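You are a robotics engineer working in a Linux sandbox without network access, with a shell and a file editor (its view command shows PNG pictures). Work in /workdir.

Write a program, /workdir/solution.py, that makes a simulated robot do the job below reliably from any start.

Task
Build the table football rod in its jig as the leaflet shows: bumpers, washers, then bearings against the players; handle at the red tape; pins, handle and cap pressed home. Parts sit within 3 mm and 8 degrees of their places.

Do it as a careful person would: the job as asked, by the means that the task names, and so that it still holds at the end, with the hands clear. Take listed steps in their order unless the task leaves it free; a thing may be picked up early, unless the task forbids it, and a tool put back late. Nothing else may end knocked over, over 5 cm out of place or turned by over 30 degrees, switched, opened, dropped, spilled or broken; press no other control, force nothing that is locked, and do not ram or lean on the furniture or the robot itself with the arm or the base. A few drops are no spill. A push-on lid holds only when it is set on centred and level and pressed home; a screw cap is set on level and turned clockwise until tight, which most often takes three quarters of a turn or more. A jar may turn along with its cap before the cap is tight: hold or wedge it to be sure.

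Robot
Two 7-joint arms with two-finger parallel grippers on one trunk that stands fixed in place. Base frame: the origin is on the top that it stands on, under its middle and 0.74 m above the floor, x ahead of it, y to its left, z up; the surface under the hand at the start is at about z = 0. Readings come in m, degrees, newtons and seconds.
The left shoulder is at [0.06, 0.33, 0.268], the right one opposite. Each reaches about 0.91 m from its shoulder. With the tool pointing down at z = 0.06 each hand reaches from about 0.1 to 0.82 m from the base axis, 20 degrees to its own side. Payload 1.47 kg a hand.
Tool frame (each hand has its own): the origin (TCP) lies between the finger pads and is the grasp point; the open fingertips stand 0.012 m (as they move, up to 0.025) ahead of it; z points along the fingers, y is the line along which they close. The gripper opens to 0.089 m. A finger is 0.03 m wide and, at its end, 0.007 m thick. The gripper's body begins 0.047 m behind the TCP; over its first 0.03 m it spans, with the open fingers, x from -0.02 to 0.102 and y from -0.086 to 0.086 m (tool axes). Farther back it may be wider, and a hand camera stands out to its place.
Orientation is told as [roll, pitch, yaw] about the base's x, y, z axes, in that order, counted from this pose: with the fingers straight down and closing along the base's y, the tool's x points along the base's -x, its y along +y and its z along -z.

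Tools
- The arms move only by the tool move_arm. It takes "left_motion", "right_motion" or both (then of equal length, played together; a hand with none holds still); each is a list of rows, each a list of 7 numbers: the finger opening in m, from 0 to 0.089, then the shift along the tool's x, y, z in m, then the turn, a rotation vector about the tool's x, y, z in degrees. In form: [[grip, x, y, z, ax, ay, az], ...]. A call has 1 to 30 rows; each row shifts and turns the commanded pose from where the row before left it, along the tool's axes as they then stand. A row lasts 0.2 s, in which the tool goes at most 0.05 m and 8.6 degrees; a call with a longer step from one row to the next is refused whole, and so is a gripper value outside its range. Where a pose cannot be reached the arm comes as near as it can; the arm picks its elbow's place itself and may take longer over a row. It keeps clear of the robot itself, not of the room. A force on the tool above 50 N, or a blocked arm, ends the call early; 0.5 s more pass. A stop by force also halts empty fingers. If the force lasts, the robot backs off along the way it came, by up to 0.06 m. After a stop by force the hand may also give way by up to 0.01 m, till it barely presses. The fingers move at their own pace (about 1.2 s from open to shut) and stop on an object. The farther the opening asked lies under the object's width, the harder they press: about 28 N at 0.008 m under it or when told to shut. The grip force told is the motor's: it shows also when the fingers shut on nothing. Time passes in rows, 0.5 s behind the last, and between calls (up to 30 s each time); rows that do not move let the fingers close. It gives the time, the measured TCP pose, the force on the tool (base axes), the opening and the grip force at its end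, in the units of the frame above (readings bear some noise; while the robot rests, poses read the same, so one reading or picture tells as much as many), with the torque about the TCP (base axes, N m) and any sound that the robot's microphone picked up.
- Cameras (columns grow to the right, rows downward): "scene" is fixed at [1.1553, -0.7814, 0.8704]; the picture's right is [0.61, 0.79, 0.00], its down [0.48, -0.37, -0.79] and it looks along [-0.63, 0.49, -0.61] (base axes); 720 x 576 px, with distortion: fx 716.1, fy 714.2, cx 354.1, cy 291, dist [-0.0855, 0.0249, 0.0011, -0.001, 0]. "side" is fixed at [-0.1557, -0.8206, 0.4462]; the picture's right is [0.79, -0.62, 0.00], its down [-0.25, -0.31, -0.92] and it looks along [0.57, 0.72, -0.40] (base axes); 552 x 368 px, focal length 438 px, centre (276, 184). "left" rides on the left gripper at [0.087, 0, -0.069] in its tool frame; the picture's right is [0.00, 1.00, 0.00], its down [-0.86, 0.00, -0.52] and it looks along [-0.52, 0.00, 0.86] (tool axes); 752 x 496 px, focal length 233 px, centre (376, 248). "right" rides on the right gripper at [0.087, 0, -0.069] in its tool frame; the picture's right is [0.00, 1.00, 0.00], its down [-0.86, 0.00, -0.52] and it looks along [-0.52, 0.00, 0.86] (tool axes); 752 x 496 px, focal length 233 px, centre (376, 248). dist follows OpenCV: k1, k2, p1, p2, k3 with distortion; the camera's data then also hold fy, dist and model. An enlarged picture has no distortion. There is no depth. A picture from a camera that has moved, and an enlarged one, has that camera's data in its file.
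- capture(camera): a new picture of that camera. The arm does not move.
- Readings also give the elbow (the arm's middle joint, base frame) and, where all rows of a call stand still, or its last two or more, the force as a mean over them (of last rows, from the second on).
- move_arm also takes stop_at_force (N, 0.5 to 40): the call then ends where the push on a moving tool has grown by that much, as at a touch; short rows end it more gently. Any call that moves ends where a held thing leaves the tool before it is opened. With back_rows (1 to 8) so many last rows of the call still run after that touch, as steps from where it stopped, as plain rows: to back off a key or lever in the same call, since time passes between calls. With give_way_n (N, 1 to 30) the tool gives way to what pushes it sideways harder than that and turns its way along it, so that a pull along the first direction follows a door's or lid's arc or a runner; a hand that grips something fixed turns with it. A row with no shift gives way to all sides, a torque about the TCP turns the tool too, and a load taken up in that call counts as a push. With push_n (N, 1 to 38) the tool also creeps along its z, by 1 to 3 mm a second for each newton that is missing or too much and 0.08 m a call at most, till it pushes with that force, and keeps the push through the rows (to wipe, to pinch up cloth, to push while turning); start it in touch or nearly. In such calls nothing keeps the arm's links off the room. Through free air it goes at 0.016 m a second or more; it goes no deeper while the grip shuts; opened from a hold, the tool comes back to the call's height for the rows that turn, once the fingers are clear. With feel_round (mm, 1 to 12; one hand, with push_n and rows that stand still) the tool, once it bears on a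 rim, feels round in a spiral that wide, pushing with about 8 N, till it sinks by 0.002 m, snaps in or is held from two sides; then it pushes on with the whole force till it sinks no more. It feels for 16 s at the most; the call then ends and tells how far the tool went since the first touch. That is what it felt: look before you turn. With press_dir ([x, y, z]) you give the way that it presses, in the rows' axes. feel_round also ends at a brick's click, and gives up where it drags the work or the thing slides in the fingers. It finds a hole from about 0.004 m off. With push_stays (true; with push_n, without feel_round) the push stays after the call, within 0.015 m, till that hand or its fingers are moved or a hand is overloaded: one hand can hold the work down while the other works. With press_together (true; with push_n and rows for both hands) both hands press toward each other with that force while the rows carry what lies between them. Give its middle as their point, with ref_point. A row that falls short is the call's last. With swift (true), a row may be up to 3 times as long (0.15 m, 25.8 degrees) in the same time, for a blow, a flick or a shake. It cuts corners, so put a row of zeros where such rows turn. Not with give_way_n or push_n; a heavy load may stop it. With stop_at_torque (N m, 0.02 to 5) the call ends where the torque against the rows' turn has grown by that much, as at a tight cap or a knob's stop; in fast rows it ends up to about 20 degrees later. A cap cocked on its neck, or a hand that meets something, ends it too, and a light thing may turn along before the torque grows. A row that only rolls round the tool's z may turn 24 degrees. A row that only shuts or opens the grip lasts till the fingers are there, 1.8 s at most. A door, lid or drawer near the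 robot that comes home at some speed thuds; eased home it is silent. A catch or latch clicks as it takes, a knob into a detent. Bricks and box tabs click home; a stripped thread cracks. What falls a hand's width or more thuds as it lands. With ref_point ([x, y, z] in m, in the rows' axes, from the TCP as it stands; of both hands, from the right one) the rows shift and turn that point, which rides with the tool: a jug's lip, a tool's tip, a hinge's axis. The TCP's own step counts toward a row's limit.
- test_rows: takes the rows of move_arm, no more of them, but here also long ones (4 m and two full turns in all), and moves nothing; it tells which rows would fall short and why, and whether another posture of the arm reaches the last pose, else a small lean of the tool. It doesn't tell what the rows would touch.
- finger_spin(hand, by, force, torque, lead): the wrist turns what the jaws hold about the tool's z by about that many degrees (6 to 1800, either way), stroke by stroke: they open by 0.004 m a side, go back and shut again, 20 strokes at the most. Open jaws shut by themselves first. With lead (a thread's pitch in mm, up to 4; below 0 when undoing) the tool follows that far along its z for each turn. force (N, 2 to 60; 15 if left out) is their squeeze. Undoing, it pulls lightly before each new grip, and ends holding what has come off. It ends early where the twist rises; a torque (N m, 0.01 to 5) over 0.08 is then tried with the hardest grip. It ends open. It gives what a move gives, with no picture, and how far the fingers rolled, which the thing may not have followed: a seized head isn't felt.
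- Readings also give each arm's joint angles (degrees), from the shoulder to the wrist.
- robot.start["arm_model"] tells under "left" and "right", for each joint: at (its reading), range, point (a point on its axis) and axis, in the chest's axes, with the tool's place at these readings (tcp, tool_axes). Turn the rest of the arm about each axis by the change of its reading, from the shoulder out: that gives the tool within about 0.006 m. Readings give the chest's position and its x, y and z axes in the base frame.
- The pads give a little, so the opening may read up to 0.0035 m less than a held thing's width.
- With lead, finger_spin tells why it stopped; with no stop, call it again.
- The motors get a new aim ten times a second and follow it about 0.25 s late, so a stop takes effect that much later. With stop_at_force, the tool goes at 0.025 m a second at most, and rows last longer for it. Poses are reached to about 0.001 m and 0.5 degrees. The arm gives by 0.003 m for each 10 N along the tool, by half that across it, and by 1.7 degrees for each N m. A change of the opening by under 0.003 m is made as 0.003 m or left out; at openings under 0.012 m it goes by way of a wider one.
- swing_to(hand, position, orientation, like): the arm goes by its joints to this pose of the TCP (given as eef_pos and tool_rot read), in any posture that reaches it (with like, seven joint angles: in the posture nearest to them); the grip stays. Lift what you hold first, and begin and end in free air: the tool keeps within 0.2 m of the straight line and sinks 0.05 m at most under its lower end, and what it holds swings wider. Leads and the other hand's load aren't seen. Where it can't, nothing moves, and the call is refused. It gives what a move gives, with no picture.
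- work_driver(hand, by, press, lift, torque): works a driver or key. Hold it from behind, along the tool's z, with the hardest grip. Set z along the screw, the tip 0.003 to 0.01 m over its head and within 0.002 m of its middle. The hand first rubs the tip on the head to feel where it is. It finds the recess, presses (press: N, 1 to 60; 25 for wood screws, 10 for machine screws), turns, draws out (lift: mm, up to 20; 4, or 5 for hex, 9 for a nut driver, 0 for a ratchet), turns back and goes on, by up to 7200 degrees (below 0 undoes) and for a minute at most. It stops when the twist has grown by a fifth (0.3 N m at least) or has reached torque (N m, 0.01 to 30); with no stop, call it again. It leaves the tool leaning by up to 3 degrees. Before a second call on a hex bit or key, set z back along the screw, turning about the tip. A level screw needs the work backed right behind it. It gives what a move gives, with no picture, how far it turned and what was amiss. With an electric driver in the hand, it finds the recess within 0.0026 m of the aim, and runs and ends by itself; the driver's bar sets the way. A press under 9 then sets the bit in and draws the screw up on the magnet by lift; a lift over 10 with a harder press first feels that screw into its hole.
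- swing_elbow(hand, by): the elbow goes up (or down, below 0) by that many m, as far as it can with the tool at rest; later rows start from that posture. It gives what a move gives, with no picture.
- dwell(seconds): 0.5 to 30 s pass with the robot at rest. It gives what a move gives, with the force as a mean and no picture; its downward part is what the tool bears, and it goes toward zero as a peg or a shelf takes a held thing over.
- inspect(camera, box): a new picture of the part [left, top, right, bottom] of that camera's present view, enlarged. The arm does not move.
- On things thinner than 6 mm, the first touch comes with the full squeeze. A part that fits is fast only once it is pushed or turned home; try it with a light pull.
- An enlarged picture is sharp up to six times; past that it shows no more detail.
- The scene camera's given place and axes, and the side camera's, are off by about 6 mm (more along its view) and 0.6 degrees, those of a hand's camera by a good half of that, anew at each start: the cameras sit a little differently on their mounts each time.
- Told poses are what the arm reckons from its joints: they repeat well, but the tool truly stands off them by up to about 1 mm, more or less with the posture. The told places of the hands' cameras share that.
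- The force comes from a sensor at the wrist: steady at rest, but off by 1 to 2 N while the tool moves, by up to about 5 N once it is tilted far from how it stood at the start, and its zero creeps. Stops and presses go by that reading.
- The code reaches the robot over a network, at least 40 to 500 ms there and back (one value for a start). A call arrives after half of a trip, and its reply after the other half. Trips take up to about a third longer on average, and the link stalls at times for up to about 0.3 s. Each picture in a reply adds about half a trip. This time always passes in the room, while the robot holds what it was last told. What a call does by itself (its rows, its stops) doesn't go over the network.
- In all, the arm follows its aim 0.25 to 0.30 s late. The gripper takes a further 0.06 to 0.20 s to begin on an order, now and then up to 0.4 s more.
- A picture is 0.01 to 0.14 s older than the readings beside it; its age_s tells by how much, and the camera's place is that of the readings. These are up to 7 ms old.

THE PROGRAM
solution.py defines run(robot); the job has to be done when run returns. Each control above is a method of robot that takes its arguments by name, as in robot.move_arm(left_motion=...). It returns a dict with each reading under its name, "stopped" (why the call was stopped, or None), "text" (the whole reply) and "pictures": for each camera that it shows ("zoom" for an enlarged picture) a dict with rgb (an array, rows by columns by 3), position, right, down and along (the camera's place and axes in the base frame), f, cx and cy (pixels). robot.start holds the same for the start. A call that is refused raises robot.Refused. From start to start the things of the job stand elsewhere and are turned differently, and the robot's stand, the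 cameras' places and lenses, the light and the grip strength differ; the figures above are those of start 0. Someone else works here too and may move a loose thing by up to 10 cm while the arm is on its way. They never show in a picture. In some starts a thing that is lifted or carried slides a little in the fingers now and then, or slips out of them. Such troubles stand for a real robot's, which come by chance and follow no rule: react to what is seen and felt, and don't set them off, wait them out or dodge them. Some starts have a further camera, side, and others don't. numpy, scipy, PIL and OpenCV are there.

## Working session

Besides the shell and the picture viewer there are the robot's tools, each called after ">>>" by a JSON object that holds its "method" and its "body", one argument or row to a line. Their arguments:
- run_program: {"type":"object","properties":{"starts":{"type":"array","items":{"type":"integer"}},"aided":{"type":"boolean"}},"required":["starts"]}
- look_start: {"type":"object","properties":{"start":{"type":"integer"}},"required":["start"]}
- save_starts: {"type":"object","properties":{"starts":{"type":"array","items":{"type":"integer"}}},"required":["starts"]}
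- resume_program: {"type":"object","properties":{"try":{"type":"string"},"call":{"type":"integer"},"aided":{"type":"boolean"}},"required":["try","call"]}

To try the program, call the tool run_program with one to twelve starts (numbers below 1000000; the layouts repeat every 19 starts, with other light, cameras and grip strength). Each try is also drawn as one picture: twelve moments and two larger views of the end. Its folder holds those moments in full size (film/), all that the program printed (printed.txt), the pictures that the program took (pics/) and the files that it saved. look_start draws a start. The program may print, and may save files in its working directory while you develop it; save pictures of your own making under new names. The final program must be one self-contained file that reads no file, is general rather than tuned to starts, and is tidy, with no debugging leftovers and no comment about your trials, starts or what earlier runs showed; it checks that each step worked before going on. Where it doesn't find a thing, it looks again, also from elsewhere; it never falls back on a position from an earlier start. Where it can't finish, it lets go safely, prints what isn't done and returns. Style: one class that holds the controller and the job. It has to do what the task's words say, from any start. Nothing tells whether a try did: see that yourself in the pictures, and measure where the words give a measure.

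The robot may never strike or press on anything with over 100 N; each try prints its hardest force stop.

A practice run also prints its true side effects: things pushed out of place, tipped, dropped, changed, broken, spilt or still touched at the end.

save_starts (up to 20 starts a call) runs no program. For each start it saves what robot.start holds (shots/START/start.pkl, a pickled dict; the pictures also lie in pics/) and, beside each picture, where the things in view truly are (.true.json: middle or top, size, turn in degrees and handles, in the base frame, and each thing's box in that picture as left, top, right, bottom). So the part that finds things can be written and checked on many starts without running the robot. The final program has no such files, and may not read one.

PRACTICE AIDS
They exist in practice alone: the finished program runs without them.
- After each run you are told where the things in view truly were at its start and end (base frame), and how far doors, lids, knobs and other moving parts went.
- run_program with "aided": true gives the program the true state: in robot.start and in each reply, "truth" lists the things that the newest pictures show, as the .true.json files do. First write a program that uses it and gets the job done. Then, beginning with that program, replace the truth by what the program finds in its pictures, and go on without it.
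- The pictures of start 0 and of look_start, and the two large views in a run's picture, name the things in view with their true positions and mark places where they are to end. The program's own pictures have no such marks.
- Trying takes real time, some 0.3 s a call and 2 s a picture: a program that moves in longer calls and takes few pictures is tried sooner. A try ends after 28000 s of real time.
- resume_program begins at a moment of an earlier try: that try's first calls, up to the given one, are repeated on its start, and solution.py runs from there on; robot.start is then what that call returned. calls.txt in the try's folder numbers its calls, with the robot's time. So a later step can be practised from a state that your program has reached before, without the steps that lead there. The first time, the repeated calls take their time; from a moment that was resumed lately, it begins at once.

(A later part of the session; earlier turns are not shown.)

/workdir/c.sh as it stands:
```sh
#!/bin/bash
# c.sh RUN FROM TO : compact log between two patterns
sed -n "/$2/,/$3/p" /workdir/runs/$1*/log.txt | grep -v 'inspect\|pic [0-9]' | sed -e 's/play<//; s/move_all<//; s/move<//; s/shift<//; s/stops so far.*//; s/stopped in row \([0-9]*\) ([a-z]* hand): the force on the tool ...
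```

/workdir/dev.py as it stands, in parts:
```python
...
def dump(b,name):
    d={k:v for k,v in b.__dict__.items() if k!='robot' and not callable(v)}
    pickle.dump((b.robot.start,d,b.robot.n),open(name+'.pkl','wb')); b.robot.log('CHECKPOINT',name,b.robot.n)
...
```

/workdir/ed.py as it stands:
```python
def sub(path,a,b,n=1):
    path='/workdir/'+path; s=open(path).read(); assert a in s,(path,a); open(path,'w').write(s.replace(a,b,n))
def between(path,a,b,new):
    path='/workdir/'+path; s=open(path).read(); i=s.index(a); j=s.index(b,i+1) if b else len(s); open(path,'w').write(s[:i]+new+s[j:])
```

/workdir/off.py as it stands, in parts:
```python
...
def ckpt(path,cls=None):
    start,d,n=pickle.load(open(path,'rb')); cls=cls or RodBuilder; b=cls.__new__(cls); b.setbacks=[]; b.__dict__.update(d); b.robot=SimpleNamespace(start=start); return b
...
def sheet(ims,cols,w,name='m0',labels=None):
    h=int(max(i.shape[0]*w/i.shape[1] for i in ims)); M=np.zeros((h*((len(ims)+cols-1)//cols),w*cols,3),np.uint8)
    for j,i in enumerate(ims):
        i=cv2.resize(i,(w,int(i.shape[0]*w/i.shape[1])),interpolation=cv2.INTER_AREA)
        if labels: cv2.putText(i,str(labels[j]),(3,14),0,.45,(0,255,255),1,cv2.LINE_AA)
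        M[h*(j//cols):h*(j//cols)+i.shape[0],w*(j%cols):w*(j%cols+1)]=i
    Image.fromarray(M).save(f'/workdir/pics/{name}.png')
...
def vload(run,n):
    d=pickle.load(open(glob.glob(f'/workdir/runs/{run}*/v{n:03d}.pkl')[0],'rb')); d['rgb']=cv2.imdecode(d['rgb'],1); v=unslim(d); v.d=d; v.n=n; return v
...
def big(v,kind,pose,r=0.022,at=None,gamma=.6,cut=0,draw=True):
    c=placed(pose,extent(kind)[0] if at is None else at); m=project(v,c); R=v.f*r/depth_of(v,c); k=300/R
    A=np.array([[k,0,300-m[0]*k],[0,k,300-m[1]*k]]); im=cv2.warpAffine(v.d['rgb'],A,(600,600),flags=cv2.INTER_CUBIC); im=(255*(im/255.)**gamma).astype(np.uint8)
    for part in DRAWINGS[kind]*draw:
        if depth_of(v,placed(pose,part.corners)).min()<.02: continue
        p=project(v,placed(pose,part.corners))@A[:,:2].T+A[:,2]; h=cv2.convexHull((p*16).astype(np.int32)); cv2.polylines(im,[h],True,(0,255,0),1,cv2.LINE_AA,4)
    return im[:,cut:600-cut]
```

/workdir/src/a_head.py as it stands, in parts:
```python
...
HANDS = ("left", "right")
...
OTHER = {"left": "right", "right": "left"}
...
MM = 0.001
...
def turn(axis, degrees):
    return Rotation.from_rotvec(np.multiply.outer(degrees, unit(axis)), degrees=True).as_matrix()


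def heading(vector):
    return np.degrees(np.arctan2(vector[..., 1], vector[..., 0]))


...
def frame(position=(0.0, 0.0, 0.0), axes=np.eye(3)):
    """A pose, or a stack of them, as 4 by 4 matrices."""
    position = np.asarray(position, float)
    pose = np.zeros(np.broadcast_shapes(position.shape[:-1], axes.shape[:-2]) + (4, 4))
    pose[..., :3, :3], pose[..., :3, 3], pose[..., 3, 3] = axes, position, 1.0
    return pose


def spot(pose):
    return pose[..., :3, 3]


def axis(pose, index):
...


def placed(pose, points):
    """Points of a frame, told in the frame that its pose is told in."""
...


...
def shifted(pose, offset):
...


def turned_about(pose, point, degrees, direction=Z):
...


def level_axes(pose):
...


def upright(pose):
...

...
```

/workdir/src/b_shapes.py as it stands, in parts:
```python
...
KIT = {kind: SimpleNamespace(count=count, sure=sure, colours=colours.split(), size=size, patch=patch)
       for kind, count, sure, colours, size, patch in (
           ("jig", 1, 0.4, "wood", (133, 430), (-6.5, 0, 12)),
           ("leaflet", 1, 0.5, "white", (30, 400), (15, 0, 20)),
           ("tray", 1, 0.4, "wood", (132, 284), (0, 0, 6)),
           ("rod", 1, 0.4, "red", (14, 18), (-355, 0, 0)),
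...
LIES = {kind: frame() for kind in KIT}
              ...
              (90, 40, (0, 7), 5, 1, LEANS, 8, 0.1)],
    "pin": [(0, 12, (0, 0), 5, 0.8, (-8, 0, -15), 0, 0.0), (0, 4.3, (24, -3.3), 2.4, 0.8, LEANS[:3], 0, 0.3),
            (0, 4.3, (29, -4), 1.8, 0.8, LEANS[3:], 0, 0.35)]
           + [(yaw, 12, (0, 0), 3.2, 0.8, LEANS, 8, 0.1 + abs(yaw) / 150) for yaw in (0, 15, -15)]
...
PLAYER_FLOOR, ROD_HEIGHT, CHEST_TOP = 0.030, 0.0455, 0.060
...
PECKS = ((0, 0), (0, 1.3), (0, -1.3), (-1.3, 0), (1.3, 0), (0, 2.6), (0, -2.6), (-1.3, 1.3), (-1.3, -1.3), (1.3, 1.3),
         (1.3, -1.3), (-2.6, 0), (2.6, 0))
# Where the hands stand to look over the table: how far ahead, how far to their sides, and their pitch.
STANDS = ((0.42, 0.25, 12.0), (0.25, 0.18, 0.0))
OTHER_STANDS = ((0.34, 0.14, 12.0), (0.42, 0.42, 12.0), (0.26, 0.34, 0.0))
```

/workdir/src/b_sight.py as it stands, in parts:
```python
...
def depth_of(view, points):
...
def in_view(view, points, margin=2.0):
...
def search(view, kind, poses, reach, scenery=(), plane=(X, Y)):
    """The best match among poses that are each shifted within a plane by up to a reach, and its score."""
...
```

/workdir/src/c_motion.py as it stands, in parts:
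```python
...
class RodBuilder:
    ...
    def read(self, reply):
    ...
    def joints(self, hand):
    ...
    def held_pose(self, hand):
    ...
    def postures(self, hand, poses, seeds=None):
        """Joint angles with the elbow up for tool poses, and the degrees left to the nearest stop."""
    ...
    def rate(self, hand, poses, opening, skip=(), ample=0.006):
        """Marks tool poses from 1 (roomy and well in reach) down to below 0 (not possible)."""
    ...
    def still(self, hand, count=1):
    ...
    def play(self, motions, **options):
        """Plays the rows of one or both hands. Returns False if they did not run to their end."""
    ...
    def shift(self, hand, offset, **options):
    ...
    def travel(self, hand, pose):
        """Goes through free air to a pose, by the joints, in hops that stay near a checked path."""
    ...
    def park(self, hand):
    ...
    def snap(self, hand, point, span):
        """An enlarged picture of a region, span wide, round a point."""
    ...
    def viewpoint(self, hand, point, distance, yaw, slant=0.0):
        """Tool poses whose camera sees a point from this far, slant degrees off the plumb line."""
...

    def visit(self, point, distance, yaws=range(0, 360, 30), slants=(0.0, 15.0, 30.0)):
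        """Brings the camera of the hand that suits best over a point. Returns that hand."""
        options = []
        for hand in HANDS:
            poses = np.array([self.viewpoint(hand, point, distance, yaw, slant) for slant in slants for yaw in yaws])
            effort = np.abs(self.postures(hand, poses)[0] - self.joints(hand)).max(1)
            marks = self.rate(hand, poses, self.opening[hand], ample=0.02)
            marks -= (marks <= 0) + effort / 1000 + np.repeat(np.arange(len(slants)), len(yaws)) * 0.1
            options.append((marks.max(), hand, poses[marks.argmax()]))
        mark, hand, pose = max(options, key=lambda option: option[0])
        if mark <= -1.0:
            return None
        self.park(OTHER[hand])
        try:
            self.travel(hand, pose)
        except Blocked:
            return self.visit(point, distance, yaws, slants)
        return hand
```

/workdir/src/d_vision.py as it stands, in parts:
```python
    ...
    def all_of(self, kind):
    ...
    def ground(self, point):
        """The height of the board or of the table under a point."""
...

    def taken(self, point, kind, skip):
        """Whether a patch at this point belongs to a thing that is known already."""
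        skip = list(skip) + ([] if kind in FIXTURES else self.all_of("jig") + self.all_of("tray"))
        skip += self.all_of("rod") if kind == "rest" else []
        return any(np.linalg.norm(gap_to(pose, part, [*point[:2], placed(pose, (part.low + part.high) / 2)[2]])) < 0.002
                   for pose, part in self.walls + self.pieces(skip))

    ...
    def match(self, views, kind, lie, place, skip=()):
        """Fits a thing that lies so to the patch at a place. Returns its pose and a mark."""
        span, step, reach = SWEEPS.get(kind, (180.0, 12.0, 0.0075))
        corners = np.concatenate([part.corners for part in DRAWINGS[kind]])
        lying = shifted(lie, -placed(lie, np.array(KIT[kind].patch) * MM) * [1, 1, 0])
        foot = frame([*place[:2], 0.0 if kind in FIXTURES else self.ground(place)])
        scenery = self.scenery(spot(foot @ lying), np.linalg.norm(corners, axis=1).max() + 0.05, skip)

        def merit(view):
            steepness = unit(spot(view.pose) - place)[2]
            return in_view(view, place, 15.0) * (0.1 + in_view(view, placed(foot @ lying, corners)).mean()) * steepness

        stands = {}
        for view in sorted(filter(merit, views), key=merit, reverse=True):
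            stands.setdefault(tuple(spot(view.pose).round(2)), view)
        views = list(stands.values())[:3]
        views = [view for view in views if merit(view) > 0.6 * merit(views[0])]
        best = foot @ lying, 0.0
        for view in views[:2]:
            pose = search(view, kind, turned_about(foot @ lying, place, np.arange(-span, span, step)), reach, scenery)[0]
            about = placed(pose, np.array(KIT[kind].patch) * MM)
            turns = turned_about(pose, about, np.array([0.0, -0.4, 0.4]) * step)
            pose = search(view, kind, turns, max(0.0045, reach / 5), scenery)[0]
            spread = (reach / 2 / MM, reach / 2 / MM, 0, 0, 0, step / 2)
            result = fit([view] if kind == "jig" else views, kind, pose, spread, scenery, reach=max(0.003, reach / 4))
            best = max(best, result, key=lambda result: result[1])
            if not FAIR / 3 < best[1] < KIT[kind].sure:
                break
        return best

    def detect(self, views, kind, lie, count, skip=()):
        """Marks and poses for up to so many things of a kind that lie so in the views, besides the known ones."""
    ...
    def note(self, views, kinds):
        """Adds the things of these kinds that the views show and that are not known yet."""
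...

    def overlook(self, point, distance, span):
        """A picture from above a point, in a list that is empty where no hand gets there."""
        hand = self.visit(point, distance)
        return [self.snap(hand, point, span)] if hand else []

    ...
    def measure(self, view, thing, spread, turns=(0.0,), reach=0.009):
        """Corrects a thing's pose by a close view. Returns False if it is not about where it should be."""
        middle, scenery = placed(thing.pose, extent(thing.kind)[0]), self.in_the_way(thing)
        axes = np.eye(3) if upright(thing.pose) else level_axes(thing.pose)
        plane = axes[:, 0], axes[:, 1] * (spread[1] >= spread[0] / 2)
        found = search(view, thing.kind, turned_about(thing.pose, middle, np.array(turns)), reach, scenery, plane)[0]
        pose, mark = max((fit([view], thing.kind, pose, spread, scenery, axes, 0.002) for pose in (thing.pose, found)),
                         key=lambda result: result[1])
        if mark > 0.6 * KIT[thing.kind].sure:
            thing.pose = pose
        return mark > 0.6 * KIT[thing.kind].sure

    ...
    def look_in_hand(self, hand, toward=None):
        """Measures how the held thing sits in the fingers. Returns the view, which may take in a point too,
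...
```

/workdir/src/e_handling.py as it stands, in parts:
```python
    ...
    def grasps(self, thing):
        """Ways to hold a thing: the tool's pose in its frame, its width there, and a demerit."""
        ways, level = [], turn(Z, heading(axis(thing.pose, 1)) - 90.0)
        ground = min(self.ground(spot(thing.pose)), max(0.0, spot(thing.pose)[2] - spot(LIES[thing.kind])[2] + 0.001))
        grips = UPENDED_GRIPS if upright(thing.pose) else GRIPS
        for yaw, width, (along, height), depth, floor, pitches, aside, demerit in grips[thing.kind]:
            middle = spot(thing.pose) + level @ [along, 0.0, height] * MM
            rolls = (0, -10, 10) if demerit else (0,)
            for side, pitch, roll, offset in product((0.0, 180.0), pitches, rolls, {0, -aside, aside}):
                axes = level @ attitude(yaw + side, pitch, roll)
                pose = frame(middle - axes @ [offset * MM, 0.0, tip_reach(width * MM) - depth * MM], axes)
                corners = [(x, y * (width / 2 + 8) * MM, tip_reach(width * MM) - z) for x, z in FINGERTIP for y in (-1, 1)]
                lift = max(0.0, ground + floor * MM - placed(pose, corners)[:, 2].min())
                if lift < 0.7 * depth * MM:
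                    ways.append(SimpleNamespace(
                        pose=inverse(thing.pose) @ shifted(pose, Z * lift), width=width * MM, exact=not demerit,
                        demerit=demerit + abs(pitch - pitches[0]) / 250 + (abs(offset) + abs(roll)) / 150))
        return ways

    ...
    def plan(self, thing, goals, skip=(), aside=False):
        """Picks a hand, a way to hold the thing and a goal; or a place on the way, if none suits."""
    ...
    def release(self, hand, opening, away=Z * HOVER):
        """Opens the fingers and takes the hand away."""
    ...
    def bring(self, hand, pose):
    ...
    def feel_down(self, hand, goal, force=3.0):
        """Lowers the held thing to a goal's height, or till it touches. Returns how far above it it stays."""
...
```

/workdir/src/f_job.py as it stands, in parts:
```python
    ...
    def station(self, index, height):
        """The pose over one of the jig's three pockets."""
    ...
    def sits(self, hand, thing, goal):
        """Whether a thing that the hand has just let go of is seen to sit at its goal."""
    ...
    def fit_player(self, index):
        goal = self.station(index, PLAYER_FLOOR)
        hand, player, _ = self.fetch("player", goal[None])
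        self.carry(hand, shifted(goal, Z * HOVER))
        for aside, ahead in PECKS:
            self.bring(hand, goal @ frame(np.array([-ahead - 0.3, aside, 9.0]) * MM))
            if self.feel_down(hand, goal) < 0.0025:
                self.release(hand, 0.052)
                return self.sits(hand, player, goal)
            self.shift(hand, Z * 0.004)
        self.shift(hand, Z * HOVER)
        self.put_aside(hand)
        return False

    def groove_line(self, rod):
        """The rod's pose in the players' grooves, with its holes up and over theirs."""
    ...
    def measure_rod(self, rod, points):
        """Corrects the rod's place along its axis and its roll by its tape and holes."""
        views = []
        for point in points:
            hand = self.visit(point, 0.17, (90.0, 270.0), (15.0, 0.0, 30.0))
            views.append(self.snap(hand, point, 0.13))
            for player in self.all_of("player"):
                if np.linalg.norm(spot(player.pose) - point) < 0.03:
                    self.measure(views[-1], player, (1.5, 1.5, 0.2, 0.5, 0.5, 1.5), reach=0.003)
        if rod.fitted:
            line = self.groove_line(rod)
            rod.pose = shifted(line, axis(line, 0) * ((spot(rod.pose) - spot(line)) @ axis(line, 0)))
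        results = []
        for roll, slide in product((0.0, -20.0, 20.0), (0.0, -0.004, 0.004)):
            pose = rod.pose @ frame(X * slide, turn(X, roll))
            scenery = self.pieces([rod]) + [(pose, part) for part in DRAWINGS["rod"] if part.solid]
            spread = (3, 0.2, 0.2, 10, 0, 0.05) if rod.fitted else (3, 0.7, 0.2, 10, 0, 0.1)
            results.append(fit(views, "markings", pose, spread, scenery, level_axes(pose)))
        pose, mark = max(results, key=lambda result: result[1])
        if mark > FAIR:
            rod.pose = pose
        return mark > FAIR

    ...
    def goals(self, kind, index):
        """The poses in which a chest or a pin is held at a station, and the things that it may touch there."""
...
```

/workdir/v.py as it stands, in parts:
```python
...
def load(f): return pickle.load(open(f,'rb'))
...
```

```bash
cd /workdir && cat > e1.py <<'E'
from ed import *
between('src/c_motion.py','    def visit(',None,'''    def visit(self, point, distance, yaws=YAWS, slants=SLANTS):
        """Brings the camera of the hand that suits best over a point; from other sides or from farther off
        only where it must. Returns that hand, or None."""
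        stands = [(distance, yaw, slant, 0.1 * rank) for rank, slant in enumerate(slants) for yaw in yaws]
        stands += [(distance + more, yaw, slant, 0.6 + 2.0 * more + slant / 300)
                   for more, slant, yaw in product((0.0, 0.07), SLANTS, YAWS)]
        options = []
        for hand in HANDS:
            poses = np.array([self.viewpoint(hand, point, *stand[:3]) for stand in stands])
            effort = np.abs(self.postures(hand, poses)[0] - self.joints(hand)).max(1) / 1000
            marks = self.rate(hand, poses, self.opening[hand], ample=0.02)
            options += [(mark - cost - stand[3], hand, pose)
                        for mark, cost, stand, pose in zip(marks, effort, stands, poses) if mark > 0]
        if not options:
            return None
        _, hand, pose = max(options, key=lambda option: option[0])
        self.park(OTHER[hand])
        try:
            self.travel(hand, pose)
        except Blocked:
            return self.visit(point, distance, yaws, slants)
        return hand
''')
sub('src/b_shapes.py','STANDS = ((0.42','YAWS, SLANTS = range(0, 360, 30), (0.0, 15.0, 30.0)\nSTANDS = ((0.42')
sub('src/d_vision.py','''    def overlook(self, point, distance, span):
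        """A picture from above a point, in a list that is empty where no hand gets there."""
        hand = self.visit(point, distance)''','''    def overlook(self, point, distance, span, yaws=YAWS, slants=SLANTS):
        """A picture from above a point, in a list that is empty where no hand gets there."""
        hand = self.visit(point, distance, yaws, slants)''')
sub('src/f_job.py','''            hand = self.visit(point, 0.17, (90.0, 270.0), (15.0, 0.0, 30.0))
            views.append(self.snap(hand, point, 0.13))
            for player in self.all_of("player"):
                if np.linalg.norm(spot(player.pose) - point) < 0.03:
                    self.measure(views[-1], player, (1.5, 1.5, 0.2, 0.5, 0.5, 1.5), reach=0.003)
''','''            for view in self.overlook(point, 0.17, 0.13, (90.0, 270.0), (15.0, 0.0, 30.0)):
                views.append(view)
                for player in self.all_of("player"):
                    if np.linalg.norm(spot(player.pose) - point) < 0.03:
                        self.measure(view, player, (1.5, 1.5, 0.2, 0.5, 0.5, 1.5), reach=0.003)
''')
E
python3 e1.py; W=170 ./c.sh 053_start219 'CHECKPOINT ck_player_2' 'CHECKPOINT ck_player_3' | grep -v 'settle' | head -90
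```

```text
CHECKPOINT ck_player_2 179
  PLAN player 1 right direct 0.95 w40 dem0.00
  PLAN player 3 right direct 0.95 w40 dem0.00
180 swing<travel<park<pick<fetch  L p[311.7,-290.4,209.1] r[0.3,-0.9,179.9] F[-0.1,0,-0.5] w52.1/0 q[66,45,3,55,-1,80,68]  
181 swing<travel<park<pick<fetch  L p[579.1,104.1,319.5] r[0.5,-0.4,-160.2] F[-0.1,0,0.0] w52.1/0 q[23,18,0,79,0,83,43]  
182 swing<travel<park<pick<fetch  L p[463.7,485.6,375.9] r[0.2,-0.1,-140.2] F[-0.2,-0.1,-0.1] w52.1/0 q[-21,-8,0,102,0,87,19]  
183 swing<travel<park<pick<fetch  L p[180.9,599.8,370.0] r[0.2,0,-120.0] F[-0.1,0,0.0] w52.1/0 q[-64,-35,-1,124,0,90,-5]  
184 swing<travel<park<pick<fetch  L p[180.1,599.8,270.4] r[-0.1,0,-120.0] F[-0.1,0.2,0] w52.1/0 q[-67,-36,1,142,0,74,-6]  
185 travel<park<pick<fetch  L p[180.2,599.8,270.4] r[-0.1,0,-120.0] F[-0.1,0.2,-0.1] w52.1/0   
186 set_grip<pick<fetch<fit_player  R p[179.8,-599.4,270.7] r[-0.2,-0.1,119.9] F[-0.1,0.1,-0.3] w60.0/0   
187 swing<travel<pick<fetch<fit_player  R p[180.6,-598.7,370.9] r[-0.2,0.1,119.9] F[0.4,0.1,0.1] w60.0/0 q[-65,-35,-1,124,0,90,-6]  
188 swing<travel<pick<fetch<fit_player  R p[484.7,-501.8,389.4] r[-0.3,0.3,-156.1] F[0.2,-0.2,-0.5] w60.0/0 q[-23,-3,1,93,0,89,-46]  
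189 swing<travel<pick<fetch<fit_player  R p[624.4,-100.1,317.7] r[-0.1,0.2,-71.4] F[0.2,0.4,0] w60.0/0 q[21,29,2,62,0,88,-86]  
190 swing<travel<pick<fetch<fit_player  R p[346.3,313.6,177.9] r[0.1,-0.1,12.4] F[-0.1,-0.2,0] w60.0/0 q[66,61,2,32,-1,87,-126]  
191 swing<travel<pick<fetch<fit_player  R p[345.7,314.5,78.2] r[0.1,-0.1,12.4] F[0,0.1,-0.3] w60.0/0 q[65,60,2,50,-2,70,-125]  
192 travel<pick<fetch<fit_player  R p[345.8,314.5,78.2] r[0.1,-0.1,12.4] F[-0.1,-0.2,-0.5] w60.0/0   
   fit player v[29] m0.73 [345.2,313.7,0] h12.5 d [0,-0.1,0] [0,0.0,0]
   fit player v[29] m0.73 [345.2,313.7,0] h12.5 d [0,-0.1,0] [0,0.0,0]
196 pick <6.0N> R p[345.5,314.2,46.8] r[0.1,-0.1,12.4] F[0.1,-0.1,-0.4] w60.0/0   
202 pick <5.0N> R p[345.4,314.1,28.2] r[0.1,-0.1,12.4] F[0.2,0,-0.3] w60.0/0   
204 set_grip<pick<fetch<fit_player  R p[345.4,314.0,28.3] r[0.1,-0.1,12.4] F[0.2,0.1,0.2] w40.1/20   
205 pick  R p[345.3,313.7,39.7] r[0.1,-0.1,12.4] F[0,-0.3,-0.7] w40.1/20   
206 pick  R p[345.3,314.0,78.3] r[0.1,-0.1,12.4] F[0.1,0.1,-0.7] w40.1/20   
207 swing<travel<carry<fit_player  R p[392.3,119.5,142.4] r[-0.3,-0.6,7.3] F[-0.1,0.1,0.1] w40.1/20 q[50,22,4,103,-2,55,-132]  
208 swing<travel<carry<fit_player  R p[310.5,-120.5,108.4] r[0.1,0.2,0.1] F[0,0.0,-0.6] w40.1/20 q[41,-16,-1,156,0,41,-140]  
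209 travel<carry<fit_player  R p[310.6,-120.0,108.4] r[0.1,0.2,0.1] F[-0.2,0,-0.3] w40.1/20   
   fit player v[30] m0.60 [309.5,-120.6,80.2] h0.2 d [0.8,-0.3,-0.1] [-0.1,-0.4,-0.1]
   fit player v[30] m0.61 [309.3,-120.5,80.3] h0.3 d [1.0,-0.3,-0.2] [-0.1,-0.3,-0.2]
  INHAND player ok [ 0.8 -0.3 -0.1] 0.4
212 feel_down <3.0N> R p[311.7,-119.3,63.1] r[0,0.3,-0.4] F[-0.3,-0.2,0.4] w40.1/20  STOP r5
   above 4.9
213 fit_player  R p[311.0,-119.6,67.1] r[0,0.3,-0.3] F[0.1,0.1,-0.5] w40.1/20   
221 feel_down <3.0N> R p[309.9,-120.1,62.8] r[0,0.3,-0.3] F[-0.1,0.6,-0.4] w40.1/20  STOP r5
   above 4.6
222 fit_player  R p[310.1,-120.0,67.0] r[0,0.3,-0.4] F[0.2,-0.2,-0.5] w40.1/20   
224 feel_down <3.0N> R p[313.1,-118.8,63.1] r[0,0.3,-0.4] F[-0.2,0,0.3] w40.1/20  STOP r5
   above 4.9
225 fit_player  R p[312.8,-119.4,66.9] r[0,0.3,-0.4] F[0.1,0,-0.6] w40.1/20   
232 feel_down <3.0N> R p[311.4,-120.8,63.2] r[0,0.3,-0.4] F[0.1,-0.2,0.1] w40.1/20  STOP r5
   above 5.0
233 fit_player  R p[311.0,-120.8,67.3] r[0.1,0.2,-0.4] F[0.1,0.1,-0.4] w40.1/20   
239 feel_down <3.0N> R p[311.5,-118.0,63.1] r[0,0.3,-0.4] F[-0.1,-0.3,-0.1] w40.1/20  STOP r4
   above 4.9
240 fit_player  R p[311.4,-118.4,67.4] r[0,0.3,-0.4] F[0.3,0,-0.4] w40.1/20   
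245 feel_down <3.0N> R p[308.8,-119.8,62.9] r[0,0.3,-0.4] F[0,-0.5,0.4] w40.1/20  STOP r5
   above 4.7
246 fit_player  R p[308.7,-119.9,67.0] r[0,0.3,-0.4] F[-0.2,0,-0.1] w40.1/20   
251 feel_down <3.0N> R p[313.7,-118.9,63.2] r[0,0.3,-0.3] F[0,0.3,0.4] w40.1/20  STOP r6
   above 5.0
252 fit_player  R p[313.5,-119.0,67.4] r[0,0.3,-0.4] F[0.2,-0.2,-0.1] w40.1/21   
259 feel_down <3.0N> R p[310.5,-120.8,63.1] r[0,0.3,-0.4] F[0.2,-0.1,0] w40.1/20  STOP r5
   above 4.9
260 fit_player  R p[310.4,-120.9,67.1] r[0,0.3,-0.4] F[0.2,0.2,-0.4] w40.1/20   
268 feel_down <3.0N> R p[313.1,-120.1,63.2] r[0,0.3,-0.4] F[-0.2,-0.1,0.3] w40.1/20  STOP r5
   above 5.0
269 fit_player  R p[313.3,-120.3,67.4] r[0,0.3,-0.4] F[0.4,0.1,-0.5] w40.1/20   
277 feel_down <3.0N> R p[310.3,-118.5,63.1] r[0,0.3,-0.4] F[0.3,-0.3,0.1] w40.1/20  STOP r5
   above 4.9
278 fit_player  R p[310.5,-118.4,67.2] r[0,0.3,-0.4] F[0.2,-0.2,-0.6] w40.1/20   
286 feel_down <3.0N> R p[313.0,-118.6,63.2] r[0,0.3,-0.4] F[0.5,-0.1,0.5] w40.1/21  STOP r5
   above 5.0
287 fit_player  R p[312.9,-118.5,67.0] r[0,0.3,-0.4] F[0.1,-0.1,-0.2] w40.1/20   
293 feel_down <3.0N> R p[310.8,-122.0,63.1] r[0,0.3,-0.4] F[0,0.1,0.1] w40.1/20  STOP r5
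   above 4.9
294 fit_player  R p[310.9,-122.1,67.0] r[0,0.3,-0.4] F[0.3,0,-0.3] w40.1/20   
300 feel_down <3.0N> R p[311.2,-117.0,63.1] r[0,0.3,-0.4] F[-0.1,0,0.4] w40.1/20  STOP r5
   above 4.9
301 fit_player  R p[311.4,-117.2,67.2] r[0,0.3,-0.4] F[0.2,-0.1,-0.5] w40.1/20   
302 fit_player  R p[311.0,-117.6,116.6] r[0,0.3,-0.4] F[0.1,0.1,-0.6] w40.1/20   
303 swing<travel<put_down<put_aside<fit_player  R p[398.2,3.1,125.3] r[0,0.1,-0.3] F[0.2,0,-0.5] w40.1/20 q[42,9,2,124,0,47,-135]  
304 swing<travel<put_down<put_aside<fit_player  R p[453.9,120.6,78.7] r[0,0.1,-0.4] F[0.1,-0.4,-0.4] w40.1/20 q[48,34,1,95,-1,51,-130]  
305 travel<put_down<put_aside<fit_player  R p[454.0,120.6,78.7] r[0,0.1,-0.4] F[0.3,0,-0.3] w40.1/20   
   fit player v[31] m0.69 [452.8,119.9,50.8] h-0.4 d [0.1,-0.1,-0.4] [0,0,0.2]
   fit player v[31] m0.69 [452.6,119.9,51.0] h-0.4 d [0.3,-0.1,0.9] [0,0.1,0.2]
  INHAND player ok [ 0.1 -0.1 -0.4] 0.2
308 feel_down <2.0N> R p[455.0,120.0,28.9] r[-0.1,0.6,0.1] F[0.1,-0.1,0.2] w40.1/20  STOP r9
   above 1.0
309 set_grip<release<put_down<put_aside  R p[455.0,120.0,28.8] r[-0.1,0.6,0.1] F[0.3,0,0.1] w52.1/0   
310 release  R p[455.0,121.0,43.7] r[-0.1,0.6,0.1] F[-0.2,-0.3,-0.4] w52.1/0   
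311 release  R p[454.0,120.6,77.4] r[-0.1,0.6,0.1] F[-0.1,-0.2,0.1] w52.1/0   
STEP player 2 False snaps 0
  PLAN player 1 right direct 0.95 w40 dem0.00
  PLAN player 3 right direct 0.95 w40 dem0.00
312 set_grip<pick<fetch<fit_player  R p[454.1,120.8,78.6] r[-0.1,0.5,0.1] F[0,0.0,0] w60.0/0   
313 swing<travel<pick<fetch<fit_player  R p[453.6,120.3,78.3] r[0,0.0,0.1] F[0.2,-0.4,-0.4] w60.0/0 q[49,34,0,95,0,51,-131]  
314 travel<pick<fetch<fit_player  R p[453.3,120.2,78.2] r[0,0.1,0.1] F[0.3,-0.2,-0.3] w60.0/0   
   fit player v[32] m0.69 [453.9,119.0,0] h0.0 d [0.9,-1.0,0] [0,0.0,0]
   fit player v[32] m0.69 [453.9,119.0,0] h0.0 d [-0.6,0.5,0] [0,0.0,0]
317 pick <6.0N> R p[453.9,119.2,45.5] r[0,0.1,0.1] F[0.1,-0.6,-0.4] w60.0/0   
319 pick <5.0N> R p[453.9,119.1,28.1] r[0,0.1,0.1] F[-0.2,0,-0.2] w60.0/0   
```

```bash
cd /workdir && W=170 ./c.sh 053_start219 '^319 ' 'CHECKPOINT ck_room_at' | grep -v 'settle\|swing\|travel\|set_grip\| pick' | head -60; W=170 ./c.sh 053_start219 'CHECKPOINT ck_player_1' 'CHECKPOINT ck_player_2' | grep -v 'settle\|swing\|travel\|set_grip\| pick' | tail -22; python3 vw.py 053_start219 30l 33l c2 w700
```

```text
   fit player v[33] m0.62 [309.4,-120.1,80.3] h-0.1 d [0.4,-0.3,-0.4] [-0.1,-0.4,-0.1]
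   fit player v[33] m0.63 [309.3,-120.1,80.4] h-0.1 d [0.6,-0.3,-0.5] [-0.1,-0.3,-0.1]
  INHAND player ok [ 0.4 -0.3 -0.4] 0.4
330 feel_down <3.0N> R p[311.0,-119.6,58.1] r[-0.1,0.2,-0.2] F[-0.2,-0.1,0.2] w40.1/20  STOP r8
   above 0.2
332 release  R p[310.6,-119.9,73.2] r[-0.1,0.2,-0.2] F[0.3,0.2,-0.2] w52.1/0   
333 release  R p[311.1,-120.2,107.8] r[0,0.1,-0.2] F[0.2,0.3,-0.3] w52.1/0   
   fit player v[34] m0.64 [310.7,-120.7,30.1] h-0.4 d [0.4,-0.5,0.1] [0.1,-0.2,-0.3]
   fit player v[34] m0.64 [310.7,-120.7,30.1] h-0.4 d [0.4,-0.5,0.1] [0.1,-0.2,-0.3]
STEP player 2 True snaps 0
CHECKPOINT ck_player_3 334
  PLAN player 1 right direct 0.95 w40 dem0.00
   fit player v[35] m0.72 [443.7,225.2,0] h2.1 d [-0.7,-0.3,0] [0,0.0,0]
   fit player v[35] m0.72 [443.7,225.2,0] h2.1 d [0.8,-0.3,0] [0,0.0,0]
   fit player v[36] m0.63 [310.4,49.1,80.6] h0.0 d [0.2,-0.3,-0.4] [-0.1,-0.3,0]
   fit player v[36] m0.63 [310.3,49.1,80.7] h0.1 d [0.3,-0.3,-0.5] [-0.1,-0.3,-0.1]
  INHAND player ok [ 0.2 -0.3 -0.4] 0.3
353 feel_down <3.0N> R p[311.2,50.7,58.1] r[-0.2,0,0.0] F[0.1,0,-0.1] w40.1/20  STOP r8
   above 0.3
355 release  R p[311.0,50.5,73.5] r[-0.1,0,0.0] F[0,0.1,0.1] w52.1/0   
356 release  R p[310.9,49.8,107.7] r[0.1,0.3,0] F[0,-0.4,-0.3] w52.1/0   
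   fit player v[37] m0.64 [310.4,49.9,30.1] h-0.3 d [-0.2,0.1,0.1] [-0.2,-0.1,-0.2]
   fit player v[37] m0.64 [310.4,49.9,30.1] h-0.3 d [-0.2,0.1,0.1] [-0.2,-0.1,-0.2]
STEP player 3 True snaps 0
CHECKPOINT ck_room_at_the_ends 357
  PLAN player 1 left direct 0.95 w40 dem0.00
  PLAN player 2 left direct 0.95 w40 dem0.00
  PLAN player 3 left direct 0.93 w40 dem0.00
   fit player v[26] m0.78 [430.8,123.2,0] h3.2 d [0.1,0.2,0] [0,0.0,-0.1]
   fit player v[26] m0.78 [430.8,123.2,0] h3.2 d [0.1,0.2,0] [0,0.0,-0.1]
   fit player v[27] m0.70 [309.5,-290.4,79.7] h-0.1 d [-0.3,0.2,0.7] [0.1,1.1,0]
   fit player v[27] m0.71 [309.1,-290.4,79.4] h-0.1 d [-0.7,0.2,-0.5] [0.1,1.0,0]
  INHAND player ok [-0.3  0.2  0.7] 1.1
168 feel_down <3.0N> L p[309.9,-290.5,63.0] r[0.2,-1.0,179.9] F[-0.2,0.2,0.5] w40.1/20  STOP r5
   above 5.0
169 fit_player  L p[309.8,-289.9,67.5] r[0.2,-0.9,179.9] F[-0.1,0.1,-0.4] w40.1/20   
172 feel_down <3.0N> L p[309.0,-290.4,63.2] r[0.2,-1.0,179.9] F[0.1,0,0.4] w40.1/20  STOP r6
   above 5.2
173 fit_player  L p[308.8,-290.4,66.9] r[0.2,-0.9,179.9] F[0,-0.1,-0.4] w40.1/19   
175 feel_down <3.0N> L p[311.4,-290.5,58.2] r[0.2,-0.9,179.9] F[0,-0.2,0.4] w40.1/20  STOP r8
   above 0.2
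177 release  L p[311.9,-290.5,73.9] r[0.3,-0.9,179.9] F[0.1,0.1,-0.2] w52.1/0   
178 release  L p[311.3,-290.2,109.4] r[0.4,-0.9,179.9] F[-0.1,0.2,0.4] w52.1/0   
   fit player v[28] m0.73 [310.9,-290.4,29.9] h-0.2 d [0.9,-0.2,-0.1] [-0.1,-0.3,-0.1]
   fit player v[28] m0.73 [310.9,-290.4,29.9] h-0.2 d [0.9,-0.2,-0.1] [-0.1,-0.3,-0.1]
STEP player 1 True snaps 0
CHECKPOINT ck_player_2 179
```

View /workdir/pics/m0.png

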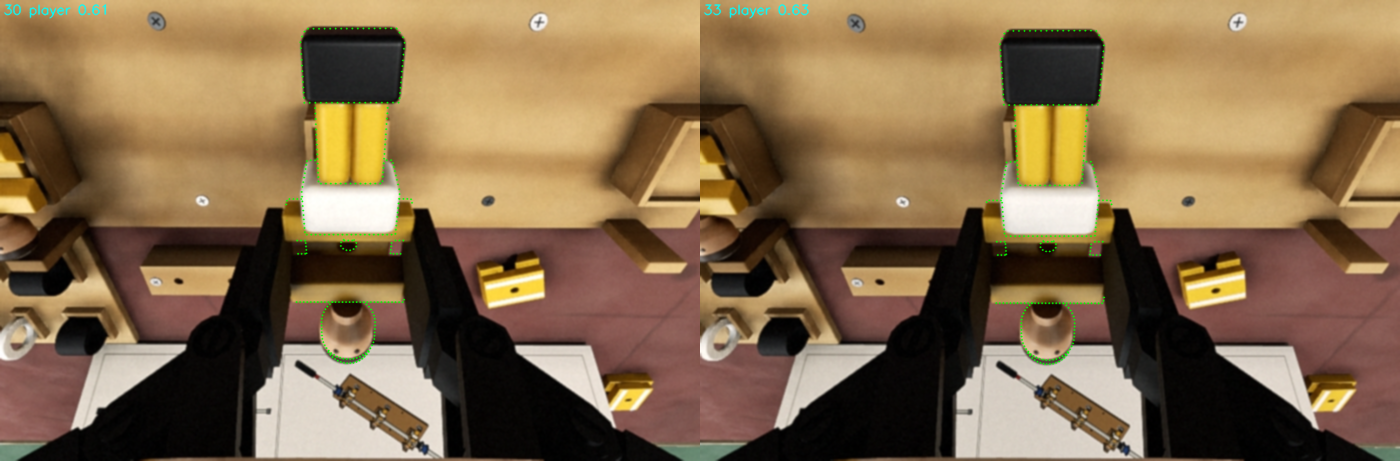

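```bash
cd /workdir && grep -H "feel_round" runs/0[1-5]*/log.txt | grep -i "player\|seat" | sed -e 's/runs\///; s/\/log.txt//; s/play<//' | cut -c1-330 | head -30; echo; for r in runs/05[0-3]*; do echo $r $(sed -n '/ck_player_1/,/STEP player 3 True/p' $r/log.txt | grep -E "above|STEP player" | sed 's/STEP player/|P/; s/snaps.*//; s/above//' | tr -s ' \n' ' '); done
```

```text
015_start0:50 87s fit_player<_run_code {'push_n': 6.0, 'feel_round': 4.0} R p[308.5, -70.1, 57.7] r[0.0, -0.3, 0.3] F[0.2, 0.3, 0.4] w40.1/27  STOP stopped in row 2 (right hand): it sank and bears again, or is held from two sides; the commanded pose is now the measured one 
020_start0:114 177s fit_player<logged<insist<insist {'push_n': 6.0, 'feel_round': 4.0} R p[309.6, -70.3, 57.4] r[0.0, 0.0, 0.4] F[0.3, -0.2, 0.7] w40.1/28  STOP stopped in row 2 (right hand): it sank and bears again, or is held from two sides; the commanded pose is now the measured one 
050_start202:117 184s fit_player<logged<insist<insist {'push_n': 6.0, 'feel_round': 4.0} L p[309.4, -69.7, 57.7] r[0.5, 0.6, -179.8] F[0.9, -0.5, 0.7] w39.9/28  STOP stopped in row 2 (left hand): it sank and bears again, or is held from two sides; the commanded pose is now the measured one 
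050_start213:132 230s fit_player<logged<insist<insist {'push_n': 6.0, 'feel_round': 4.0} L p[310.4, 30.8, 57.6] r[-1.1, 0.2, 0.0] F[-0.1, -9.3, 3.0] w40.0/21   the left tool went since the first touch: [-0.001, 0.0015, 0.0002]
052_start215:127 208s fit_player<logged<insist<insist {'push_n': 6.0, 'feel_round': 4.0} L p[309.3, -19.1, 57.8] r[0.7, 0.1, -179.8] F[-0.2, -0.6, 0.9] w40.0/24  STOP stopped in row 2 (left hand): it sank and bears again, or is held from two sides; the commanded pose is now the measured one 
052_start215:163 260s fit_player<logged<insist<insist {'push_n': 6.0, 'feel_round': 4.0} L p[313.0, 150.7, 61.5] r[0.6, 0.4, 179.9] F[-0.3, 0.1, 1.3] w40.0/24  STOP stopped in row 2 (left hand): it sank and bears again, or is held from two sides; the commanded pose is now the measured one 

runs/050_start201 -0.2 |P 1 True 0.4 |P 2 True 0.4 |P 3 True
runs/050_start202 0.1 |P 1 True 5.0 |P 2 True 0.0 |P 3 True
runs/050_start204 0.8 |P 1 True 0.4 |P 2 True 0.1 |P 3 True
runs/050_start213 0.2 |P 1 True 4.3 |P 2 True
runs/051_start204
runs/052_start204 0.8 |P 1 True 0.0 |P 2 True -0.3 |P 3 True
runs/052_start211 0.1 |P 1 True -0.0 |P 2 True -0.1 |P 3 True
runs/052_start213 0.4 |P 1 True 0.2 |P 2 True -0.1 0.0 |P 3 True
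runs/052_start215 0.5 |P 1 True 4.4 |P 2 True 5.1 |P 3 False 9.5 |P 3 LOST 0.7 |P 3 True
runs/053_start218
runs/053_start219 5.0 5.2 0.2 |P 1 True 4.9 4.6 4.9 5.0 4.9 4.7 5.0 4.9 5.0 4.9 5.0 4.9 4.9 1.0 |P 2 False 0.2 |P 2 True 0.3 |P 3 True
runs/053_start230 0.2 |P 1 True -0.0 |P 2 True 0.0 |P 3 True
runs/053_start234 0.1 |P 1 True 0.3 |P 2 True 0.3 |P 3 True
```

```bash
cd /workdir && grep -E "DETECT pin|FOUND|STEP|CHECK" runs/053_start218/log.txt | cut -c1-200; python3 - <<'E'
import json
for s in (9,):
    T=json.load(open(f'shots/{s}/pics/000_scene.true.json')); T=T if isinstance(T,list) else T['things']
    for x in T:
        if 'pin' in x['name'] or 'wash' in x['name']: print(x)
E
cat > t14.py <<'E'
exec(open('/workdir/off.py').read())
import re
ims=[];L=[]
for n in range(1,60):
    try: v=vload('053_start218',n)
    except IndexError: break
    p=np.array([.365,-.31,.006])
    if in_view(v,p,10): 
        ims.append((v.f/depth_of(v,p),n,big(v,'pin',frame(p),r=.04,draw=False)))
ims.sort(key=lambda x:-x[0]); print([(round(a),n) for a,n,_ in ims])
sheet([i[2] for i in ims[:6]],3,450,labels=[i[1] for i in ims[:6]])
E
python3 t14.py
```

```text
  DETECT pin block [([409, -150, 0], 1, 0.4)]
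  DETECT pin [([556, -319, 6], -139, 0.73), ([379, -87, 6], 98, 0.64)]
  DETECT pin [([264, 149, 6], -177, 0.29)]
  DETECT pin [([178, 250, 6], 93, 0.52)]
  DETECT pin [([264, 149, 6], 174, 0.31), ([52, -19, 6], 99, 0.29)]
  DETECT pin [([361, 322, 6], 107, 0.31), ([264, 149, 6], 172, 0.3)]
  DETECT pin []
CHECKPOINT end 241
{'name': 'rod washer', 'centre': [0.405, -0.318, 0.021], 'size': [0.029, 0.029, 0.005], 'yaw': 90.0, 'tilt': 90, 'foot_top_z': [0.006, 0.035], 'box': [213, 381, 219, 399]}
{'name': 'rod washer', 'centre': [0.473, -0.318, 0.021], 'size': [0.029, 0.029, 0.005], 'yaw': 90.0, 'tilt': 90, 'foot_top_z': [0.006, 0.035], 'box': [215, 415, 221, 434]}
{'name': 'push pin', 'centre': [0.378, -0.072, 0.004], 'size': [0.012, 0.012, 0.037], 'yaw': 98.0, 'tilt': 82, 'foot_top_z': [-0.004, 0.013], 'box': [344, 354, 364, 363]}
{'name': 'push pin', 'centre': [0.368, -0.312, 0.008], 'size': [0.012, 0.012, 0.037], 'yaw': 156.0, 'tilt': 95, 'foot_top_z': [0.0, 0.015], 'box': [215, 365, 226, 383]}
[(1361, 42), (1341, 8), (1337, 54), (1337, 55), (1335, 32), (1335, 31), (1073, 47), (1072, 24), (1062, 45), (1060, 22), (1003, 27), (1003, 37), (1003, 38), (1001, 50), (999, 2), (997, 36), (995, 3), (995, 4)]
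```

View /workdir/pics/m0.png

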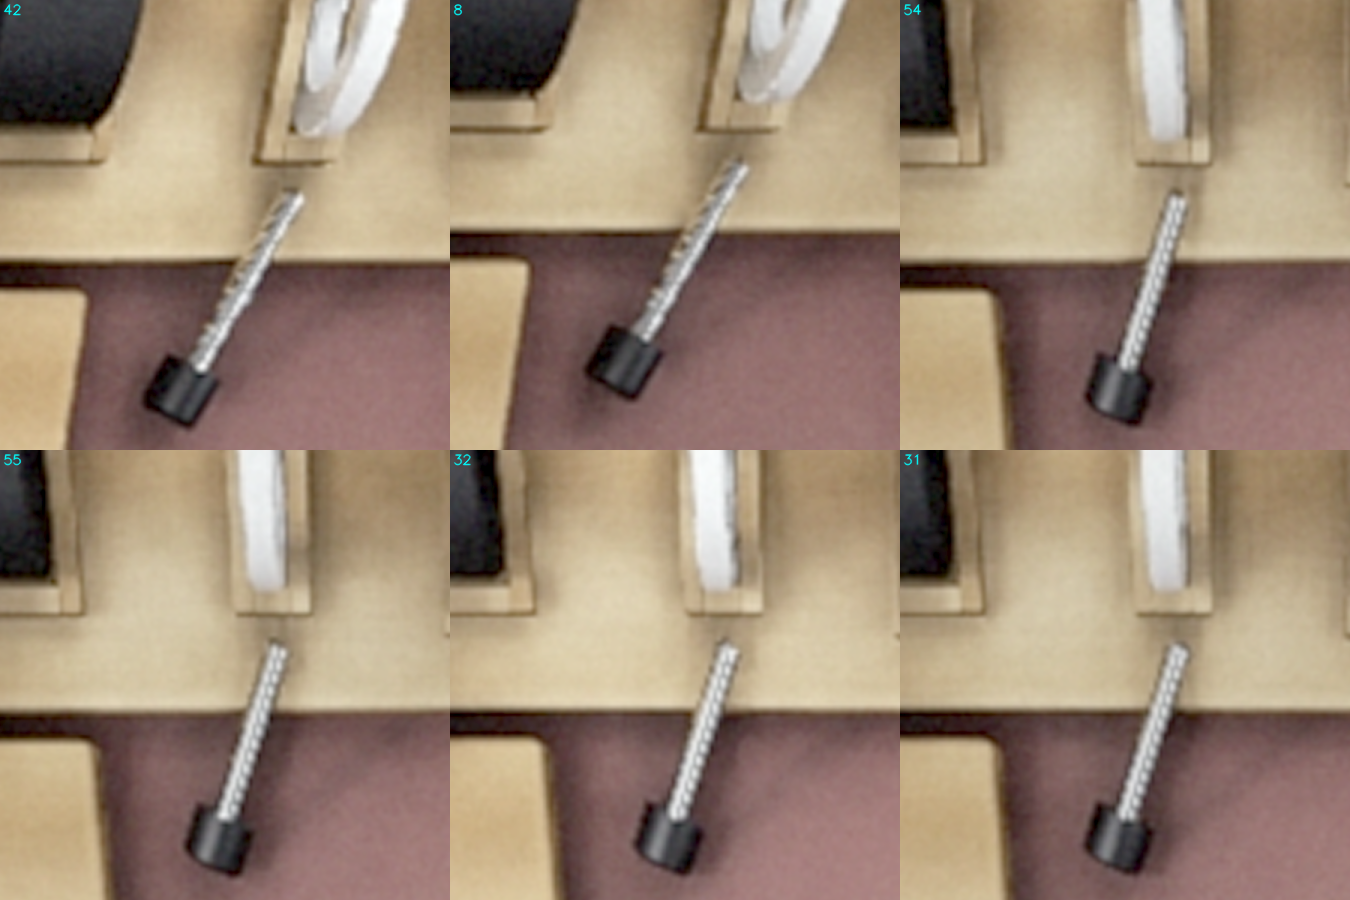

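```bash
cd /workdir && cat > e1.py <<'E'
from ed import *
sub('src/d_vision.py','''    def taken(self''','''    def resting(self, kind, pose):
        """The pose after a lying pin's shank has sunk onto the table or onto the edge of a board."""
        if kind != "pin" or upright(pose):
            return pose
        level, lengths = frame(spot(pose), level_axes(pose)), np.linspace(0.008, 0.032, 9)
        rises = [self.ground(point) + 0.002 - spot(pose)[2] for point in placed(level, np.outer(lengths, X))]
        return level @ frame(axes=turn(Y, -np.degrees(np.arctan2(rises, lengths)).max()))

    def turnings(self, kind, pose, point, turns):
        return [self.resting(kind, trial) for trial in turned_about(pose, point, np.array(turns))]

    def taken(self''')
sub('src/d_vision.py','''            pose = search(view, kind, turned_about(foot @ lying, place, np.arange(-span, span, step)), reach, scenery)[0]
            about = placed(pose, np.array(KIT[kind].patch) * MM)
            turns = turned_about(pose, about, np.array([0.0, -0.4, 0.4]) * step)
''','''            pose = search(view, kind, self.turnings(kind, foot @ lying, place, np.arange(-span, span, step)), reach, scenery)[0]
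            turns = self.turnings(kind, pose, placed(pose, np.array(KIT[kind].patch) * MM), (0.0, -0.4 * step, 0.4 * step))
''')
sub('src/d_vision.py','''turned_about(thing.pose, middle, np.array(turns)), reach''','''self.turnings(thing.kind, thing.pose, middle, turns), reach''')
sub('src/e_handling.py','''level @ [along, 0.0, height] * MM''','''(axis(thing.pose, 0) * along + Z * height) * MM''')
sub('src/b_shapes.py','(24, -3.3)','(24, 0)'); sub('src/b_shapes.py','(29, -4)','(29, 0)')
sub('src/f_job.py','''        for aside, ahead in PECKS:
            self.bring(hand, goal @ frame(np.array([-ahead - 0.3, aside, 9.0]) * MM))
            if self.feel_down(hand, goal) < 0.0025:
                self.release(hand, 0.052)
                return self.sits(hand, player, goal)
            self.shift(hand, Z * 0.004)
''','''        for aside, ahead in PECKS[:5]:
            self.bring(hand, goal @ frame(np.array([-ahead, aside, 9.0]) * MM))
            if 0.0025 < self.feel_down(hand, goal) < 0.007:
                self.play({hand: self.still(hand, 2)}, push_n=6.0, feel_round=3.0, press_dir=(-self.aim[hand][2, :3]).tolist())
            if spot(self.held_pose(hand))[2] < PLAYER_FLOOR + 0.0018:
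                self.release(hand, 0.052)
                return self.sits(hand, player, goal)
            self.shift(hand, Z * 0.006)
            if self.look_in_hand(hand) is None:
                break
''')
E
python3 e1.py; cat > t14.py <<'E'
exec(open('/workdir/off.py').read())
b=ckpt('runs/053_start218/end.pkl'); b.things=[t for t in b.things if t.kind!='pin']
V=[vload('053_start218',n) for n in range(1,9)]
for v in V: v.pose=shifted(v.pose@b.mount_error[v.hand],-b.bias[v.hand])
b.note(V,['pin'])
for t in b.all_of('pin'): print((spot(t.pose)*1e3).round(),heading(axis(t.pose,0)).round(),axis(t.pose,0)[2].round(2),t.doubtful)
print([(m,(spot(p)*1e3).round()) for m,p in b.detect(V,'pin',LIES['pin'],3,b.all_of('pin'))])
for k,h in(('player',PLAYER_FLOOR),('chest',ROD_HEIGHT)):
    for i,t in enumerate(b.all_of(k)): t.pose=b.station(i,h); t.fitted=True
r=b.all_of('rod')[0]; r.pose=b.groove_line(r); r.fitted=True
for t in b.all_of('pin'):
    p=b.plan(t,*b.goals('pin',1)); print(p.hand,p.direct,p.mark,p.way.width,p.way.demerit)
pickle.dump(b.things,open('/tmp/l9.pkl','wb'))
E
time python3 t14.py
```

```text
[ 556. -319.    6.] -139.0 -0.14 False
[ 355. -307.    6.] -25.0 0.07 False
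[379. -87.   6.] 98.0 -0.14 False
[(0.7277630258634084, array([ 556., -319.,    6.])), (0.6715125476748951, array([ 355., -307.,    6.])), (0.6372900673799854, array([379., -87.,   6.]))]
right False 1.2 0.012 0.0
left False 0.500910079676472 0.008400000000000001 0.5426666666666667
right False -0.010151939902349178 0.008400000000000001 0.5426666666666667
real	0m16.185s
user	0m15.708s
sys	0m0.200s
```

```bash
cd /workdir && cat > t14.py <<'E'
exec(open('/workdir/off.py').read())
import json
for r in ('053_start230/ck_rod','053_start218/end','053_start219/ck_rod','053_start234/ck_rod'):
    b=ckpt(f'runs/{r}.pkl'); print(r,[(spot(t.pose)*1e3).round() for t in b.all_of('dish')],(spot(b.station(1,0))*1e3).round())
for s in range(19):
    T=json.load(open(f'shots/{s}/pics/000_scene.true.json')); T=T if isinstance(T,list) else T['things']
    off={4:.1,6:.05,2:-.05,5:-.05,10:-.05,18:-.05,14:-.1}.get(s,0)
    print(s,[(x['name'],x['centre'][0],round(x['centre'][1]+.07-off,3)) for x in T if 'dish' in x['name'] or 'ball' in x['name'].split()],end='; ')
E
python3 t14.py; grep -n "DETECT dish" runs/05[0-3]*/log.txt; sed -n '/ck_room_at/,/ck_room_for_the_rod/p' runs/053_start230/log.txt | cut -c1-160
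```

```text
053_start230/ck_rod [array([379., 330.,  -0.])] [ 310. -119.    0.]
053_start218/end [array([339., 425.,   0.])] [310. -71.   0.]
053_start219/ck_rod [array([487., 414.,   0.])] [ 310. -120.    0.]
053_start234/ck_rod [array([426., 481.,  -0.])] [310. -20.   0.]
0 []; 1 []; 2 []; 3 []; 4 []; 5 []; 6 []; 7 []; 8 []; 9 []; 10 []; 11 []; 12 []; 13 []; 14 []; 15 []; 16 []; 17 []; 18 []; runs/050_start201/log.txt:91:  DETECT dish [([540, 366, 0], 10)]
runs/050_start202/log.txt:91:  DETECT dish [([536, 332, 0], 4)]
runs/050_start204/log.txt:93:  DETECT dish [([302, 307, 0], -2)]
runs/050_start213/log.txt:92:  DETECT dish [([532, 498, 0], 32)]
runs/052_start204/log.txt:93:  DETECT dish [([305, 304, 0], -1, 0.72)]
runs/052_start211/log.txt:91:  DETECT dish [([379, 328, 0], -4, 0.77)]
runs/052_start213/log.txt:92:  DETECT dish [([656, -149, 0], 0, 0.82)]
runs/052_start215/log.txt:91:  DETECT dish [([427, 480, 0], -4, 0.72)]
runs/053_start218/log.txt:92:  DETECT dish [([339, 425, 0], 16, 0.84)]
runs/053_start219/log.txt:93:  DETECT dish [([487, 414, 0], 20, 0.88)]
runs/053_start230/log.txt:93:  DETECT dish [([379, 330, 0], -4, 0.81)]
runs/053_start234/log.txt:91:  DETECT dish [([426, 481, 0], -5, 0.82)]
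CHECKPOINT ck_room_at_the_ends 194
STEP room at the ends True snaps 0
CHECKPOINT ck_room_for_the_rod 194
```

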